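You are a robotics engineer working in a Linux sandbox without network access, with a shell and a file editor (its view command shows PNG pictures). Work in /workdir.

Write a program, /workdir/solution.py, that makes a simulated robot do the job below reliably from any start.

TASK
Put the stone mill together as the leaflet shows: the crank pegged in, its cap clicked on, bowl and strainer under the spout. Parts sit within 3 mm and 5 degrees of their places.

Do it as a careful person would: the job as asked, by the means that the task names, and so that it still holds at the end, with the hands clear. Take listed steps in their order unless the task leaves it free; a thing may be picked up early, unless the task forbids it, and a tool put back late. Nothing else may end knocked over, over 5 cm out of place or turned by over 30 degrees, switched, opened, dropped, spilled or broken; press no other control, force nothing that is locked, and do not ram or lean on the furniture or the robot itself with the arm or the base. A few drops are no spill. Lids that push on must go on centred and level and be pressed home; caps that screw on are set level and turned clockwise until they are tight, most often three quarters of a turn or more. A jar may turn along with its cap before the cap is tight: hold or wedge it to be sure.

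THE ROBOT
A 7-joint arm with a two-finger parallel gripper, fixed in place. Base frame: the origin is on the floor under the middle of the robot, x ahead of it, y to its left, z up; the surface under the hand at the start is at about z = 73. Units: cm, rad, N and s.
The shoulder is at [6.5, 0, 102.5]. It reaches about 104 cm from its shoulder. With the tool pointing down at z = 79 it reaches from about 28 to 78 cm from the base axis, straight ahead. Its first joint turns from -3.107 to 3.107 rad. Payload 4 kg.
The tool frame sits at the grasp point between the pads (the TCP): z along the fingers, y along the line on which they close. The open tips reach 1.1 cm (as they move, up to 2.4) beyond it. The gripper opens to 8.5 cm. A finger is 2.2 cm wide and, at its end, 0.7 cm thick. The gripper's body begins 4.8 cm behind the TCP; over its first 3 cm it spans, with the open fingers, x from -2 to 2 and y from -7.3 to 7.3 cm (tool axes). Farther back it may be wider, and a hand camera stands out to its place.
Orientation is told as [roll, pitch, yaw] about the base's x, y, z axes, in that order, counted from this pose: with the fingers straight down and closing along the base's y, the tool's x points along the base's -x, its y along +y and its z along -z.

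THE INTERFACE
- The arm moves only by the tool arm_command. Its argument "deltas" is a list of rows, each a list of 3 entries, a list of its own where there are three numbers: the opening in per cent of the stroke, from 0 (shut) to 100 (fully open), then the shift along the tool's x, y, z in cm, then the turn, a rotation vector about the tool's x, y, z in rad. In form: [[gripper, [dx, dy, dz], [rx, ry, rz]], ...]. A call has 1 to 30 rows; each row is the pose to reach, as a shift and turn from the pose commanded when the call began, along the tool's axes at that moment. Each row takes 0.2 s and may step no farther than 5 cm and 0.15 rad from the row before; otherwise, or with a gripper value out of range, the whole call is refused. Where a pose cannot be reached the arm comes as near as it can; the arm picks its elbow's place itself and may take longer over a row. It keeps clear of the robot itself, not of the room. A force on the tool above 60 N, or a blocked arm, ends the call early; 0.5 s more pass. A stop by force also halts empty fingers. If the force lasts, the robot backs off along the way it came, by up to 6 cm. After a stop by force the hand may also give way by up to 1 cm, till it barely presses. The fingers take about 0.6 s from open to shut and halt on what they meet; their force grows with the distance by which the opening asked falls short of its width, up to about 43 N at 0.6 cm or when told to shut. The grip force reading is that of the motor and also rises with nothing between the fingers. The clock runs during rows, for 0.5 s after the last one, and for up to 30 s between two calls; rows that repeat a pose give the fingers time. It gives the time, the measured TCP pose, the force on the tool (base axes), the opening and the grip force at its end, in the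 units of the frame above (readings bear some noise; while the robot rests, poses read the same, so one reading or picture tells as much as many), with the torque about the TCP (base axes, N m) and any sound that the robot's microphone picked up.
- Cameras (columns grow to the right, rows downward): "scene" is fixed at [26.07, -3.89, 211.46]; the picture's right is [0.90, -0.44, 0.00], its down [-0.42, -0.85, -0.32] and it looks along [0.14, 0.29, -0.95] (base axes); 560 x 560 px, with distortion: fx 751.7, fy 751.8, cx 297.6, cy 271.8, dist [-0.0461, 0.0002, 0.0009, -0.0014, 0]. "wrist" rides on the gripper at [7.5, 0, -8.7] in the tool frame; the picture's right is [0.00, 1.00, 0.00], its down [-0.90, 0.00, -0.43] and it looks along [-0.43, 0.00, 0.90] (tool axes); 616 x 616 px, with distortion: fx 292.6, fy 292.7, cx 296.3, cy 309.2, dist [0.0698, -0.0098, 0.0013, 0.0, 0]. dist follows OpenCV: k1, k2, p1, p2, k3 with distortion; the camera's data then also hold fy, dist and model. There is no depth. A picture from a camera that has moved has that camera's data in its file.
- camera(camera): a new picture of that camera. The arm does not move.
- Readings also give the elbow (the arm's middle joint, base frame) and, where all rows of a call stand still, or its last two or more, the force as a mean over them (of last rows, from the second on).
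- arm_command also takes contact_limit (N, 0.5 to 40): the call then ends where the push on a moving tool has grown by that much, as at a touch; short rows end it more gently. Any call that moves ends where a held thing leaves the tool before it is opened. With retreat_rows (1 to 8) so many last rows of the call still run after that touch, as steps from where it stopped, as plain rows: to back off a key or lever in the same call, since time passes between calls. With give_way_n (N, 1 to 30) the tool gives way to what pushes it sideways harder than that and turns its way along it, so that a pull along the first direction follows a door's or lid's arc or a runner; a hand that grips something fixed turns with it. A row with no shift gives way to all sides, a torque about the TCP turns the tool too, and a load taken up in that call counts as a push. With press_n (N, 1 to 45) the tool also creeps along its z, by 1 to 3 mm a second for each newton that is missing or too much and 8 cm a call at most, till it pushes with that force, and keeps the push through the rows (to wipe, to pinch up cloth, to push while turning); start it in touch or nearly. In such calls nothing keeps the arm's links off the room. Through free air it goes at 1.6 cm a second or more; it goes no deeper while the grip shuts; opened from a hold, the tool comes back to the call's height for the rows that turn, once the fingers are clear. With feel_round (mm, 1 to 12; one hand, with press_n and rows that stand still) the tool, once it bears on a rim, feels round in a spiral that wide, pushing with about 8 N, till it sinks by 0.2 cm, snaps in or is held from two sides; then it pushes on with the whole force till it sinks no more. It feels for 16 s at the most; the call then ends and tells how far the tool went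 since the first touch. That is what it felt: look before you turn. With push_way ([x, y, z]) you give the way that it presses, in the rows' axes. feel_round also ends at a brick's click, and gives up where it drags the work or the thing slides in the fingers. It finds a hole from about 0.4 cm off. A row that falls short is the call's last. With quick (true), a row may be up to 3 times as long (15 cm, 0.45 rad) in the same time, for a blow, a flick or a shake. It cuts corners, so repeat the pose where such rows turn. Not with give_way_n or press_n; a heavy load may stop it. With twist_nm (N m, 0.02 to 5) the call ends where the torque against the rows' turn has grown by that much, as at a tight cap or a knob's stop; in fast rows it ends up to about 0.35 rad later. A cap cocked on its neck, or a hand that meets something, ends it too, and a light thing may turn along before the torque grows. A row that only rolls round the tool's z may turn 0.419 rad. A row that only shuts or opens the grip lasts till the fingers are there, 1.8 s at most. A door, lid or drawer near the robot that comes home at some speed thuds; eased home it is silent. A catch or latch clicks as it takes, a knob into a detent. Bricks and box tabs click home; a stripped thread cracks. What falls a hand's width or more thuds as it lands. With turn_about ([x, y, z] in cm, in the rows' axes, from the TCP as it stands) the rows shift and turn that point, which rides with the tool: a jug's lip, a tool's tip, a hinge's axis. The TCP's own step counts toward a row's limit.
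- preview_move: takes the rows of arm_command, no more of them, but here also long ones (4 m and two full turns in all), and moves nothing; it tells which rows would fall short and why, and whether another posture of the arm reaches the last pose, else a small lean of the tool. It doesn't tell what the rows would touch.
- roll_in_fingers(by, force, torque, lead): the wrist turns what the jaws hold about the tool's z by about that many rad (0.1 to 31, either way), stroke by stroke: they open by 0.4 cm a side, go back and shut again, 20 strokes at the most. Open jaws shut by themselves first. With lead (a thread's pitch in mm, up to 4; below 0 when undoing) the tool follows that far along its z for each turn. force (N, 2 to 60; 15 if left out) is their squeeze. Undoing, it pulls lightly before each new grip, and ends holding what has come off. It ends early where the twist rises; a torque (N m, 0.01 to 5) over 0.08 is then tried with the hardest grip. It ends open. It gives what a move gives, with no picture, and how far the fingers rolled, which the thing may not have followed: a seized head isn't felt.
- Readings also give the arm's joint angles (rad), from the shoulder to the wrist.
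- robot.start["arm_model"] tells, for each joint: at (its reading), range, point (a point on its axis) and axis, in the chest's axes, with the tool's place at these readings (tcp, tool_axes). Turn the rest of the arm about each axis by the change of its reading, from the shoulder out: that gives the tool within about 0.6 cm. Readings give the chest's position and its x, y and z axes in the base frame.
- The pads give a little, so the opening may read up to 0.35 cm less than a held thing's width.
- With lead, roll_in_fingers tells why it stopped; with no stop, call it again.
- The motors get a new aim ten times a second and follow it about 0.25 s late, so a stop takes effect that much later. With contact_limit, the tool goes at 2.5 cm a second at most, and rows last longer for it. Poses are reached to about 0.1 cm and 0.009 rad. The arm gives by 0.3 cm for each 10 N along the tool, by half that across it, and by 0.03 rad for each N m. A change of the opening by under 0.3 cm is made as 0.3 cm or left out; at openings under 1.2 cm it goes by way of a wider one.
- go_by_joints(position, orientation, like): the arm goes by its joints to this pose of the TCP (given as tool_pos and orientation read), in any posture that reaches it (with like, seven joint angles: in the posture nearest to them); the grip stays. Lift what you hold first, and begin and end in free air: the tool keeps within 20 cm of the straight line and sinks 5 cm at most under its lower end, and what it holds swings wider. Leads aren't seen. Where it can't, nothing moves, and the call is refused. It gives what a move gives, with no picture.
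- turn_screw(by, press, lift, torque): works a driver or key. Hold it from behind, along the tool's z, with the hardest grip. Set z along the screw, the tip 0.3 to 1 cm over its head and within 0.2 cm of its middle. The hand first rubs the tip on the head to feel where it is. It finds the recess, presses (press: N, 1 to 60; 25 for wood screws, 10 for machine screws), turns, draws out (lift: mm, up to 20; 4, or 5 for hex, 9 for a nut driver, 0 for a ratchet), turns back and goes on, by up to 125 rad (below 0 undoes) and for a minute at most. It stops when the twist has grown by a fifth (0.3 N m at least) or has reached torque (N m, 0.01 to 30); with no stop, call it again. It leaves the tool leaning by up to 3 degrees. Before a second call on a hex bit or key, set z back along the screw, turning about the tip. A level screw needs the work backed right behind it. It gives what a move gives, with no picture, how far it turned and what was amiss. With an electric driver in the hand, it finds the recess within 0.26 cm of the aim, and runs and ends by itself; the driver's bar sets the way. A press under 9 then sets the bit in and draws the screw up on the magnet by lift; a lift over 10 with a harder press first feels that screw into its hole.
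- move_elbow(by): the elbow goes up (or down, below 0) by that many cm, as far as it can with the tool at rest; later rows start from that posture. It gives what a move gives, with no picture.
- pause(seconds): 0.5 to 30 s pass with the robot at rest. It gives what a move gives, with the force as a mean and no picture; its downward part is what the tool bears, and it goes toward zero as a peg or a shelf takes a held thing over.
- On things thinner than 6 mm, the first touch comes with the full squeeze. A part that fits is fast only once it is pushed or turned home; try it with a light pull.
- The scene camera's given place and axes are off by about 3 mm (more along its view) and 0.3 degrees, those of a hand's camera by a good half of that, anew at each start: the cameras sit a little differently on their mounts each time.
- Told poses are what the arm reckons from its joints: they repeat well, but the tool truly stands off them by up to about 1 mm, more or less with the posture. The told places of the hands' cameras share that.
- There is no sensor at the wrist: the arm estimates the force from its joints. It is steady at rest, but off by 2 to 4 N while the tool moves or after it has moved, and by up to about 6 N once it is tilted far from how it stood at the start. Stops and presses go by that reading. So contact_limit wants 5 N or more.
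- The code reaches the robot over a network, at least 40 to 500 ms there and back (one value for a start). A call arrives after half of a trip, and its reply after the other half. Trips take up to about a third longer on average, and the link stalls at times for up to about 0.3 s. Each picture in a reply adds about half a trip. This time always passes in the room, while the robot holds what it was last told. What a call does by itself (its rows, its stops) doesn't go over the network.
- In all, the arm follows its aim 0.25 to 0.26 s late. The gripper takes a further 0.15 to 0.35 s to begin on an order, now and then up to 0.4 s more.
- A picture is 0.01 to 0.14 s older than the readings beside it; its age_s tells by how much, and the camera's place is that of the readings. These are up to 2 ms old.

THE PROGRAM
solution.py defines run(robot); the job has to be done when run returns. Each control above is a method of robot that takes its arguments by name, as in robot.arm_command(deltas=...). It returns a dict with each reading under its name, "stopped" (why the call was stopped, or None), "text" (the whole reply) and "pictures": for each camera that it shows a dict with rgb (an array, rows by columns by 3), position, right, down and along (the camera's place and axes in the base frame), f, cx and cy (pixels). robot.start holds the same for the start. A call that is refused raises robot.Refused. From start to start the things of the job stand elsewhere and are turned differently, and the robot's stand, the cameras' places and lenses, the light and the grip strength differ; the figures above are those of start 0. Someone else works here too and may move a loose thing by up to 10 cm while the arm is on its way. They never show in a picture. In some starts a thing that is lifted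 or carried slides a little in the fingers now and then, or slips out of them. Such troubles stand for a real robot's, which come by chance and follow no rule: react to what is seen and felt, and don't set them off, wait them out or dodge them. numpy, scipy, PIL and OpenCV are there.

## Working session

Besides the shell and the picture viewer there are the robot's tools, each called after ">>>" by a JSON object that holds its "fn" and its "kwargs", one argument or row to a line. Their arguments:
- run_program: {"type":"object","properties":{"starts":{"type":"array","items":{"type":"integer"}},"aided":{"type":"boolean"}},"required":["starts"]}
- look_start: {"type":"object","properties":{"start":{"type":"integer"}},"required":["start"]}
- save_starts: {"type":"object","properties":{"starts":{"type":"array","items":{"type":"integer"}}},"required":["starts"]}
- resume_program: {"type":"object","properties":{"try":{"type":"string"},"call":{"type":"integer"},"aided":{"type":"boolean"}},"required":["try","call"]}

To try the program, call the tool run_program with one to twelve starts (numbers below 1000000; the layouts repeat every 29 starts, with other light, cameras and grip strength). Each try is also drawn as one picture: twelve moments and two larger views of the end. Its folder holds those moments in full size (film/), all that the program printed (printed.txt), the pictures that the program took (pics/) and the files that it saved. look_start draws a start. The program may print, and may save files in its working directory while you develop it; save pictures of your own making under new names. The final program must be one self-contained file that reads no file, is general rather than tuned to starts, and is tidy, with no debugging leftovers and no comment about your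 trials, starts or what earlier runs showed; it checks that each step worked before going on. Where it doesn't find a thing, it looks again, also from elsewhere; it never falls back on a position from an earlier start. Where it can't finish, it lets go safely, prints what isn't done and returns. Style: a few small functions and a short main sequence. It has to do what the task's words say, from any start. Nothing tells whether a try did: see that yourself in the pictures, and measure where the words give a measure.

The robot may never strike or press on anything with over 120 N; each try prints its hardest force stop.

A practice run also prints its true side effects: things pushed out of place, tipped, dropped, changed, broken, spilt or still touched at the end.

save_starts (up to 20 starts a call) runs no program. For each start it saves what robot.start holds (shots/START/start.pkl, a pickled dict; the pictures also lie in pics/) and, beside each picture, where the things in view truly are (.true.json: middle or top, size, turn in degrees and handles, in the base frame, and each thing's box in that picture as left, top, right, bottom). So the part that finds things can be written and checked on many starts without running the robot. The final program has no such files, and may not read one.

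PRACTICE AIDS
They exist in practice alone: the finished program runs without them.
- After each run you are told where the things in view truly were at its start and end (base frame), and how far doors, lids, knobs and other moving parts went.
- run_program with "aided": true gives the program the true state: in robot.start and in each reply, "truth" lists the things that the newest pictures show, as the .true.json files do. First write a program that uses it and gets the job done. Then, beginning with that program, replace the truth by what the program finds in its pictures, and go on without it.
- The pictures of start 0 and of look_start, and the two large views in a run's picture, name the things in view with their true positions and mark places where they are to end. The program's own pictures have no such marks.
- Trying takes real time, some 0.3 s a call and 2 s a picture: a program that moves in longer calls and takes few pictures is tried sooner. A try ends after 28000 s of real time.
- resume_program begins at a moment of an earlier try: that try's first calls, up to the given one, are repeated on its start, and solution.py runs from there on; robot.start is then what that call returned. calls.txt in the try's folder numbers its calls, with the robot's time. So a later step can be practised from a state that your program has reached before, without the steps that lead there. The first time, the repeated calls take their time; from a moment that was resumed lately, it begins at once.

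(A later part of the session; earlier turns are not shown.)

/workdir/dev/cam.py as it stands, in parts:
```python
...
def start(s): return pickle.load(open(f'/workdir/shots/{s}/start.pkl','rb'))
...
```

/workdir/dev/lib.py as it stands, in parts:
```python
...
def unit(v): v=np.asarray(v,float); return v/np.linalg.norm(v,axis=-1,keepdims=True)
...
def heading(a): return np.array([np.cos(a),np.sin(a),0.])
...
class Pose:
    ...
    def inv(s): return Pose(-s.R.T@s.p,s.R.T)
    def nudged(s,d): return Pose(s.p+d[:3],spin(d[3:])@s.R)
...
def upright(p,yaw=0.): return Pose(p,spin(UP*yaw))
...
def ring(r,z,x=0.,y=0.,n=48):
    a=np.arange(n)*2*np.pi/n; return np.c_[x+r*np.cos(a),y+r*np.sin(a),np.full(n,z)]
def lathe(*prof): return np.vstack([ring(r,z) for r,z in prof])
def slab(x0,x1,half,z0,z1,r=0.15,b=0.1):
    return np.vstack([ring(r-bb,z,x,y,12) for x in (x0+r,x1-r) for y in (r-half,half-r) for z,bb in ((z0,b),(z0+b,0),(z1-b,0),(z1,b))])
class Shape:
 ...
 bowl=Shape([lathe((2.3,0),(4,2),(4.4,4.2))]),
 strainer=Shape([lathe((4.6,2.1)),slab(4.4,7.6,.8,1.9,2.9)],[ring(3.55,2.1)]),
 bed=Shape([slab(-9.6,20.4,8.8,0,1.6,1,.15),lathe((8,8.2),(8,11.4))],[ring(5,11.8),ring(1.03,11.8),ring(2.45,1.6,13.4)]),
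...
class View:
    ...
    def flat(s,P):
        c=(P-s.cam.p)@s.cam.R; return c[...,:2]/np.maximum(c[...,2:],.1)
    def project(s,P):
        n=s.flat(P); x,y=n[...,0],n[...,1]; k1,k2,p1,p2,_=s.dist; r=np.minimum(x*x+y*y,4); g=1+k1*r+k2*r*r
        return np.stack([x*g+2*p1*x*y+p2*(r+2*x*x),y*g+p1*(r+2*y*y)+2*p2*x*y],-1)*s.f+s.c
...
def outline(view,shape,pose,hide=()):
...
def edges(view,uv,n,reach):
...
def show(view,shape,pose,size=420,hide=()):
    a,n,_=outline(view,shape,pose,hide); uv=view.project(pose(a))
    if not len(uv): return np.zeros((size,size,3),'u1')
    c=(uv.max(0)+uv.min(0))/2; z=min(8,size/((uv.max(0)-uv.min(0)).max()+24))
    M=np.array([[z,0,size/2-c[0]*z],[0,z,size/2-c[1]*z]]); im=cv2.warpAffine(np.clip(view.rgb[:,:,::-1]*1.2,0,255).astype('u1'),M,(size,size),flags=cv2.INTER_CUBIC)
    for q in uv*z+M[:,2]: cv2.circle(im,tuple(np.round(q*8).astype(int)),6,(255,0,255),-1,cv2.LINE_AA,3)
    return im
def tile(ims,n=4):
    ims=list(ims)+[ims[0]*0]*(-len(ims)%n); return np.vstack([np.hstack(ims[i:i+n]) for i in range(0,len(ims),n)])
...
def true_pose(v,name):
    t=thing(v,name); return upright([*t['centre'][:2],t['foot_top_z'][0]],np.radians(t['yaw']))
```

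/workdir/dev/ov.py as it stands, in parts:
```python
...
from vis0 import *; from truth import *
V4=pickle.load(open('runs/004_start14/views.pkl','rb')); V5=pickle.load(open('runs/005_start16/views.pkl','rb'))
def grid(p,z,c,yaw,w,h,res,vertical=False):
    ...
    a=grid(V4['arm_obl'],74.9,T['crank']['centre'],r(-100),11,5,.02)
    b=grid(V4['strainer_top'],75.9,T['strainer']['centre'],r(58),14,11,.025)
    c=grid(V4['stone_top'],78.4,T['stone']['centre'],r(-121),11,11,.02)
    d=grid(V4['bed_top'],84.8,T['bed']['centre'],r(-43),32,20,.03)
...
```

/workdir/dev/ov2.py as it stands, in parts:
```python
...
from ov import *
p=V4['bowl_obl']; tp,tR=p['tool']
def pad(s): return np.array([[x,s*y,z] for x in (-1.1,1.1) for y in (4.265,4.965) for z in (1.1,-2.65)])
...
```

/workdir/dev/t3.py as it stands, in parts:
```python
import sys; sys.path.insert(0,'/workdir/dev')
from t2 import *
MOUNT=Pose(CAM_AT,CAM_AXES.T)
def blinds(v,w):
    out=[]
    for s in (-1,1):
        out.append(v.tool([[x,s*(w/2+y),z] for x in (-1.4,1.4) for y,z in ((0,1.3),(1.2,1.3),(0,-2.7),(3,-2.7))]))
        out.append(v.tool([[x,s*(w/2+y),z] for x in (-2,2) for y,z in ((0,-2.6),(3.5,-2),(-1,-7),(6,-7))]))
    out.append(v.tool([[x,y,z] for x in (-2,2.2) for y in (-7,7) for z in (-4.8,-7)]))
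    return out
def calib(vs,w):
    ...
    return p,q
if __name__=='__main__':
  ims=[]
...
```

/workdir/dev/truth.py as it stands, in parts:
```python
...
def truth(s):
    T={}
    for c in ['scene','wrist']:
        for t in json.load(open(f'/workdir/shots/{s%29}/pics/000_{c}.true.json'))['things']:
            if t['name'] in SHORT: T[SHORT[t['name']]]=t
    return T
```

View /workdir/pics/a.png

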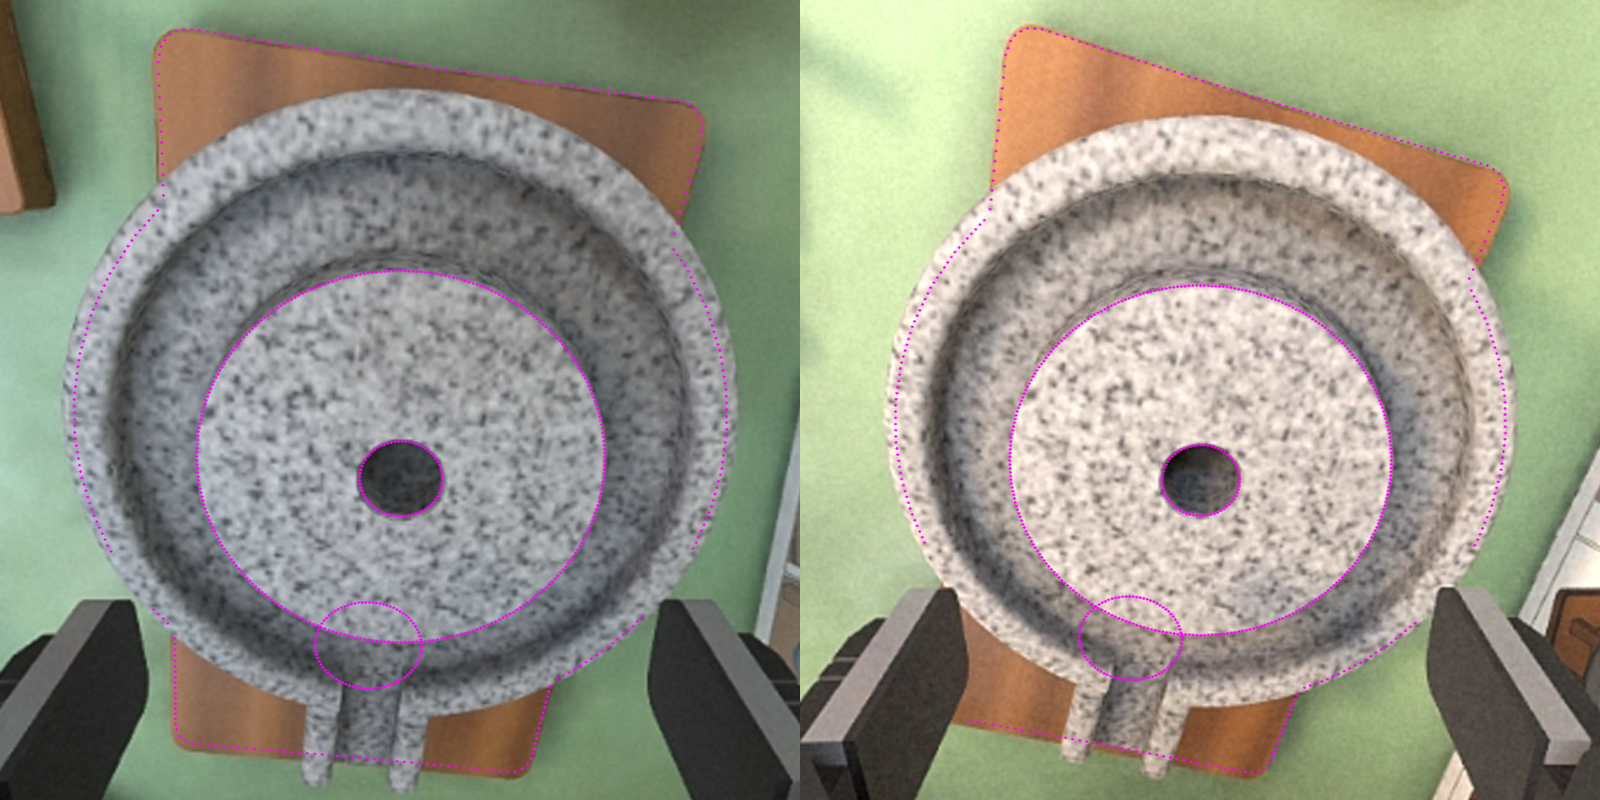

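```bash
cd /workdir; cat > dev/dims.py <<'EOF'
import sys; sys.path.insert(0,'/workdir/dev')
from t3 import *
def load(pics,w=8.52):
    p,q=calib([View(x) for x in pics[:8]],w); cam=p.inv()*MOUNT; out=[]
    for x in pics:
        v=View(x); v.cam=v.tool*cam; out.append(v)
    return out
def hull_dist(v,pts,obs):
    poly=cv2.convexHull((v.flat(pts)*v.f).astype('f4'))[:,0].astype(float); e=np.roll(poly,-1,0)-poly; k=np.linalg.norm(e,axis=1)>1e-3; poly,e=poly[k],e[k]; n=unit(np.c_[e[:,1],-e[:,0]])
    return (obs@n.T-(poly*n).sum(1)).max(1)
def dims(make,x0,items,sig=.3,reaches=(8,5,3,2),hide=True):
    """items: [(views,pose)], each with free x,y,yaw; each view gets a small offset"""
    x0=np.array(x0,float); n=len(x0); nv=sum(len(v) for v,_ in items); x=np.r_[x0,np.zeros(3*len(items)+3*nv)]
    def poses(x):
        out=[];k=n+3*len(items)
        for i,(vs,p) in enumerate(items):
            d=x[n+3*i:n+3*i+3]
            for v in vs: out.append((v,p.nudged(np.r_[d[:2],0,0,0,d[2]])+x[k:k+3])); k+=3
        return out
    for reach in reaches:
        sh=make(*x[:n]); obs=[]
        for v,p in poses(x):
            a,nn,i=outline(v,sh,p,blinds(v,8.5) if hide else ())
            if len(a)<5: obs.append((np.zeros((0,2)),i[:0])); continue
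            uv=v.project(p(a)); off,st=edges(v,uv,nn,reach); k=st>5
            e=uv+off[:,None]*nn; K=np.array([[v.f[0],0,v.c[0]],[0,v.f[1],v.c[1]],[0,0,1]])
            obs.append((cv2.undistortPoints(e.reshape(-1,1,2),K,v.dist).reshape(-1,2)[k]*v.f,i[k]))
        def res(x):
            sh=make(*x[:n]); P=sh.solids+sh.marks; r=[(x[:n]-x0)/sig,x[n:n+3*len(items)]/.3,x[n+3*len(items):]/.02]
            for (v,p),(o,i) in zip(poses(x),obs):
                r+=[hull_dist(v,p(P[j]),o[i==j]) for j in range(len(P)) if (i==j).any()]
            return np.concatenate(r)
        m=len(x)
        for it in range(3):
            r=res(x); J=np.column_stack([(res(x+e*.004)-r)/.004 for e in np.eye(m)])
            for sc in (reach/2,reach/4):
                d=np.zeros(m) if sc==reach/2 else d
                w=1/(1+((r+J@d)/sc)**2)**2; w[:m]=1; d=-np.linalg.solve((J.T*w)@J,(J.T*w)@r)
            x=x+d
    print('dims',x[:n],'med',np.median(abs(res(x)[m:])).round(2),'shift',[ (p.R.T@np.r_[x[n+3*i:n+3*i+2],0])[:2].round(2) for i,(vs,p) in enumerate(items)])
    return [show(v,make(*x[:n]),p) for v,p in poses(x)]
V4=pickle.load(open('runs/004_start14/views.pkl','rb')); V5=pickle.load(open('runs/005_start16/views.pkl','rb'))
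W4=dict(zip(V4,load(list(V4.values())))); W5=dict(zip(V5,load(list(V5.values()))))
def tp(s,n,dx=0):
    t=truth(s)[n]; yaw=np.radians(t['yaw']); return upright(np.array([*t['centre'][:2],t['foot_top_z'][0]])+dx*heading(yaw),yaw)
def it4(n,*ks,dx=0): return ([W4[k] for k in ks],tp(14,n,dx))
def it5(n,*ks,dx=0): return ([W5[k] for k in ks],tp(16,n,dx))
if __name__=='__main__':
    ims=[]
    print('bush'); ims+=dims(lambda r,c,h,b:Shape([lathe((r-c,0),(r,c),(r,h-c),(r-c,h))],[ring(b,h)]),[1,.1,2.2,.6],[it4('bush','bush_top','bush_obl'),it5('bush','bush')])[1:2]
    print('peg'); ims+=dims(lambda r,R,z,c,h:Shape([lathe((r-.08,0),(r,.08),(r,z)),lathe((R,z),(R,h-c),(R-c,h))]),[.38,.8,3,.2,4.3],[it4('peg','peg_obl','spindle_obl'),it5('peg','peg')])[2:]
    print('grip'); ims+=dims(lambda r,c,h,b:Shape([lathe((r-c,0),(r,c),(r,h-c),(r-c,h))],[ring(b,h)]),[1.3,.15,5,.8],[it4('grip','grip_obl','grip_top')])[:1]
    print('cap'); ims+=dims(lambda r,z,r2:Shape([lathe((r,0),(r,z),(r2,1.5))]),[1.1,1.1,.8],[it4('cap','cap_obl','pin_obl','bed_obl')])[:1]
    print('spindle'); ims+=dims(lambda R,z0,z1,r,h:Shape([lathe((R,z0),(R,z1)),lathe((r,z1),(r,h-.1),(r-.1,h))]),[1,1.8,2.1,.6,8.1],[it4('spindle','spindle_obl','spindle_top'),it5('spindle','spindle')])[2:]
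    print('hopper'); ims+=dims(lambda r0,z0,r1,z1,R,ri:Shape([lathe((r0,0),(r0,z0)),lathe((r1,z0),(R,z1),(R,4.6))],[ring(ri,4.6)]),[1.1,1.2,1.4,3.9,2.7,2.4],[it4('hopper','hopper_obl','bed_obl','spindle_top'),it5('hopper','spindle')])[1::2]
    print('crank'); ims+=dims(lambda x0,x1,x2,a,b,h,c,p,q,r,s:Shape([slab(x0,x1,a,0,h,.25,c),slab(1.4,x2,b,0,h,.15,.1)],[ring(r,h,p),ring(s,h,q)]),[-4.4,1.75,4.4,1.3,.95,1.9,.12,-3,3.2,.72,.52],[it4('crank','arm_obl','arm_top'),it5('crank','crank')],sig=.1)[:1]
    print('stone'); ims+=dims(lambda R,c,p,q,r,s,w,z0,z1:Shape([lathe((R,0),(R,5.4-c),(R-c,5.4))],[ring(r,5.4,p),ring(s,5.4,q)]),[5,.2,2.8,-3.6,1.2,.45,1,2.4,4.4],[it4('stone','stone_obl','stone_top'),it5('stone','stone')])[:1]
    print('socket'); ims+=dims(lambda w,z0,z1:Shape([lathe((5,0),(5,5.2),(4.8,5.4))],[ring(1.2,5.4,2.8),ring(.45,5.4,-3.6),np.array([[-np.sqrt(25-y*y),y,z] for y in (-w,0,w) for z in (z0,z1)])]),[1,2.4,4.4],[it4('stone','stone_obl'),it5('stone','stone')])[1:]
    print('strainer'); ims+=dims(lambda R,z,x0,x1,w,z0,z1,ri:Shape([lathe((R,z)),slab(x0,x1,w,z0,z1)],[ring(ri,z)]),[4.6,2.1,4.4,7.6,.8,1.9,2.9,3.55],[it4('strainer','strainer_obl','strainer_top','grip_obl','bowl_top',dx=-1.5)])[:1]
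    print('bowl'); ims+=dims(lambda R,r,z,r0:Shape([lathe((r0,0),(r,z),(R,4.2))]),[4.4,4,2,2.3],[it4('bowl','bowl_obl','bowl_top','seat_obl')])[:1]
    cv2.imwrite('pics/a.png',tile(ims))
EOF
time python3 dev/dims.py
```

```text
bush
dims [0.995 0.079 2.158 0.492] med 0.17 shift [array([-0.04, -0.07]), array([-0.04,  0.08])]
peg
dims [0.383 0.788 3.081 0.136 4.242] med 0.09 shift [array([0.03, 0.  ]), array([ 0.11, -0.17])]
grip
dims [1.289 0.178 5.113 0.787] med 0.08 shift [array([0.04, 0.02])]
cap
dims [1.081 1.281 0.878] med 0.16 shift [array([-0.05,  0.  ])]
spindle
dims [0.991 2.297 2.336 0.591 8.181] med 0.12 shift [array([0.03, 0.07]), array([0.1 , 0.05])]
hopper
dims [1.082 1.209 1.48  3.61  2.686 2.397] med 0.1 shift [array([-0.07, -0.05]), array([-0.04,  0.04])]
crank
dims [-4.389  1.769  4.402  1.289  0.962  1.943  0.081 -3.008  3.167  0.66   0.478] med 0.14 shift [array([-0.13,  0.04]), array([-0.01, -0.09])]
stone
dims [ 4.996  0.217  2.702 -3.525  1.188  0.439  1.     2.4    4.4  ] med 0.19 shift [array([-0.05,  0.02]), array([ 0.19, -0.06])]
socket
dims [1.007 2.147 4.073] med 0.28 shift [array([-0.03,  0.04]), array([ 0.2 , -0.06])]
strainer
dims [4.555 2.185 4.341 7.531 0.794 2.07  2.98  3.596] med 0.17 shift [array([0.03, 0.01])]
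bowl
dims [4.354 4.001 2.21  2.3  ] med 0.1 shift [array([-0.07,  0.03])]
real	0m5.625s
user	0m5.476s
sys	0m0.298s
```

View /workdir/pics/a.png

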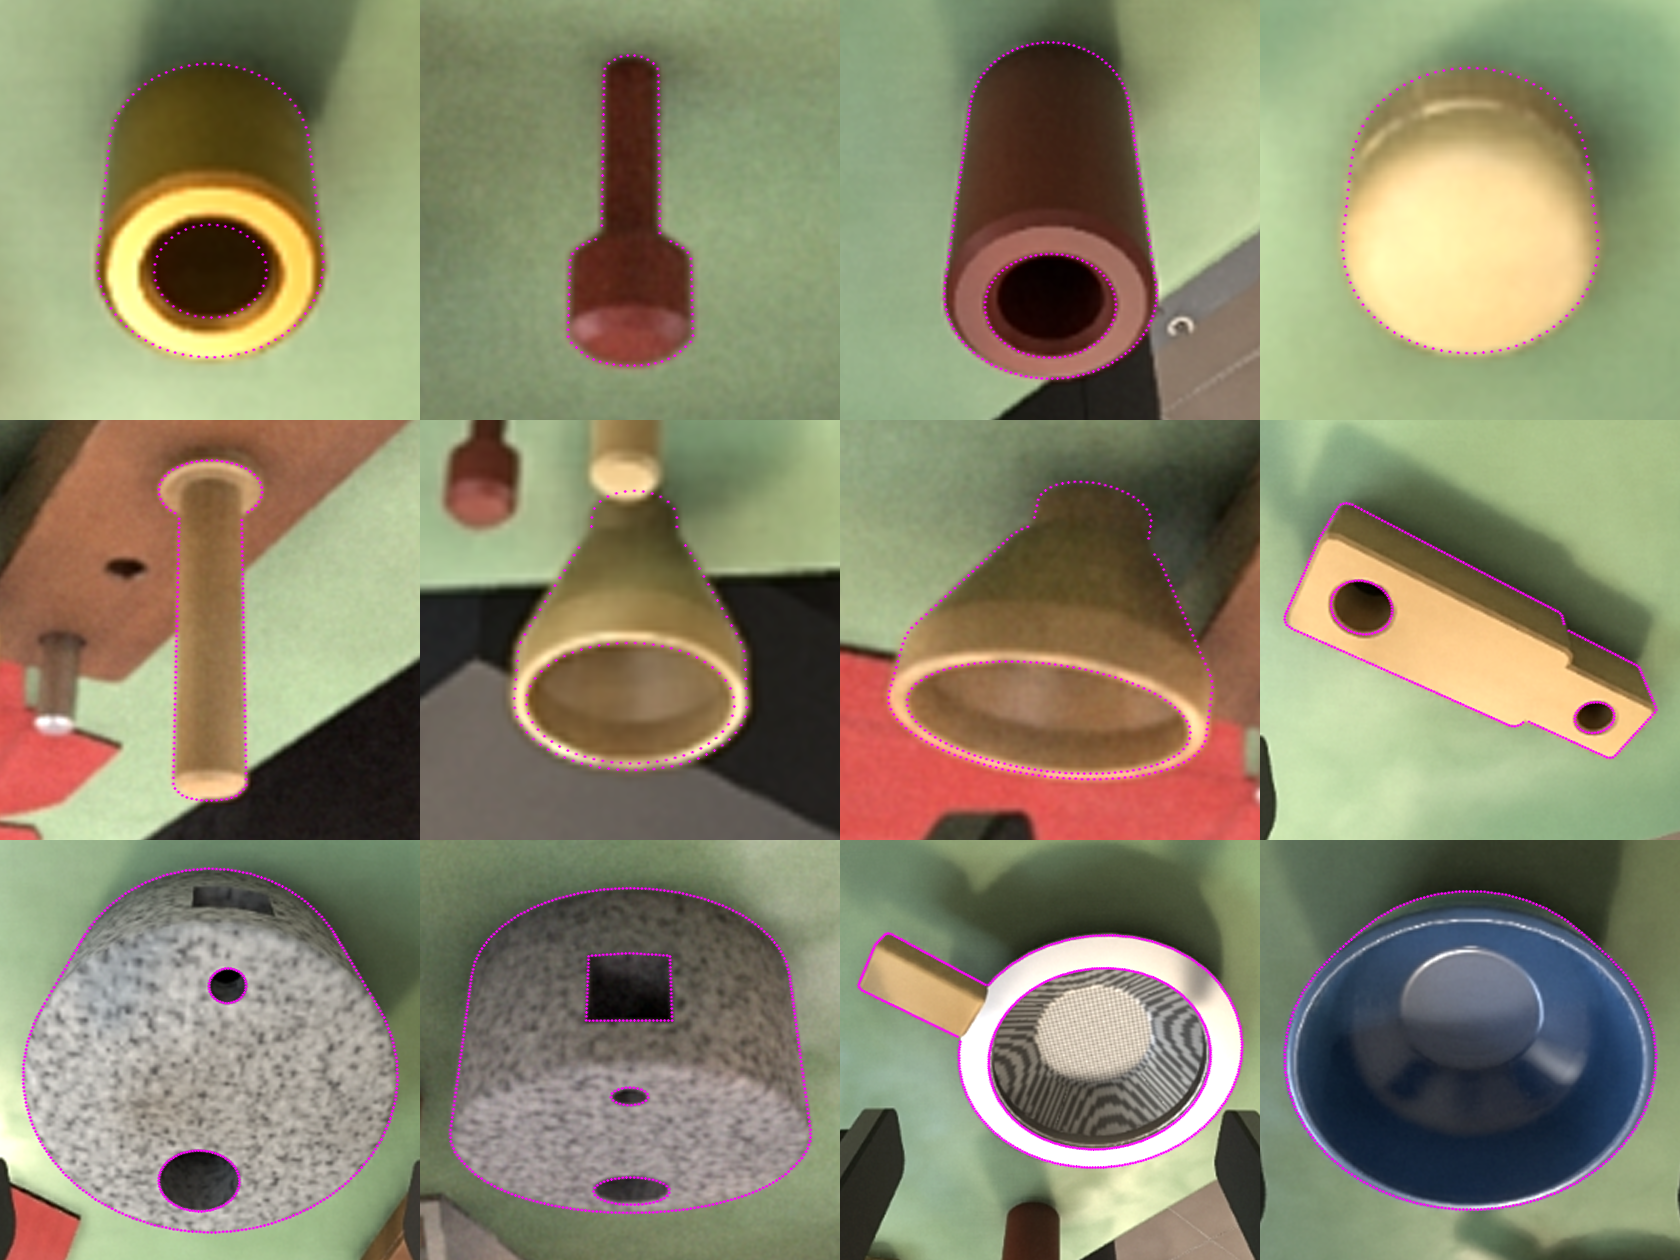

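```bash
cd /workdir; cat > dev/dims2.py <<'EOF'
import sys; sys.path.insert(0,'/workdir/dev')
from dims import *
S={s:load([l[0] for l in pickle.load(open(f'runs/008_start{s}/log.pkl','rb'))]) for s in (29,31,34,37)}
ims=[]
def bed(x0,x1,h,R,z0,z1,xs,ws,zs,r5,rh):
    return Shape([slab(x0,x1,8.8,0,h,1,.15),lathe((R-.3,z0),(R,z0+.3),(R,z1-.3),(R-.3,z1)),slab(7,xs,ws,zs,z1,.3,.2)],[ring(r5,11.8),ring(rh,11.8)])
ims+=dims(bed,[-9.5,20.5,1.6,8.4,8,11.2,12,1.9,9.3,5,1.03],[(S[s][3:],tp(s,'bed',-5.5)) for s in (29,34)]+[it4('bed','bed_top','bed_obl',dx=-5.5),it5('bed','bed',dx=-5.5)],sig=.4)[-8:][1::2]
ims+=dims(lambda x,r,z:Shape([slab(-9.5,20.5,8.8,0,1.6,1,.15)],[ring(r,z,x)]),[13.5,2.45,1.6],[it4('bed','seat_top','seat_obl',dx=-5.5),it5('bed','bed',dx=-5.5)])[:2]
ims+=dims(lambda a,b,c,d,e:Shape([slab(-9,9,2.5,0,2.4,.4,.1)],[ring(b,2.4,a),ring(d,2.4,c),ring(1,2.4+e,1.4)]),[6.2,1.2,-3,.45,.3],[it4('block','spindle_top','spindle_obl'),it5('block','spindle')])[:1]
ims+=dims(lambda h,d,y:Shape([np.array([[x,y+k*d,k*h] for x in (-21,21) for k in (0,1)])]),[26.5,13.5,-9.65],[(S[29][3:5]+[View(start(0)['pictures']['scene'])],upright([78.9,49.5,73],np.radians(-40))),(S[37][3:5]+[View(start(8)['pictures']['scene'])],upright([75.9,17.6,73],np.radians(-86)))],sig=1,hide=False)[:1]
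cv2.imwrite('pics/a.png',tile(ims))
EOF
time python3 dev/dims2.py
```

```text
dims [-9.513 20.461  2.034  8.376  7.83  11.378 11.59   1.727  8.989  4.983  1.058] med 0.17 shift [array([ 0.05, -0.02]), array([-0.01,  0.02]), array([-0.02,  0.09]), array([0.05, 0.03])]
dims [14.646  2.514  1.739] med 0.37 shift [array([-0.02,  0.13]), array([0.11, 0.42])]
dims [ 6.391  1.21  -2.784  0.449  0.441] med 0.16 shift [array([-0.04,  0.07]), array([-0.02, -0.  ])]Traceback (most recent call last):
  File "/workdir/dev/dims2.py", line 10, in <module>
    ims+=dims(lambda h,d,y:Shape([np.array([[x,y+k*d,k*h] for x in (-21,21) for k in (0,1)])]),[26.5,13.5,-9.65],[(S[29][3:5]+[View(start(0)['pictures']['scene'])],upright([78.9,49.5,73],np.radians(-40))),(S[37][3:5]+[View(start(8)['pictures']['scene'])],upright([75.9,17.6,73],np.radians(-86)))],sig=1,hide=False)[:1]
                                                                                                                                    ^^^^^
NameError: name 'start' is not defined

real	0m11.185s
user	0m11.882s
sys	0m0.559s
```

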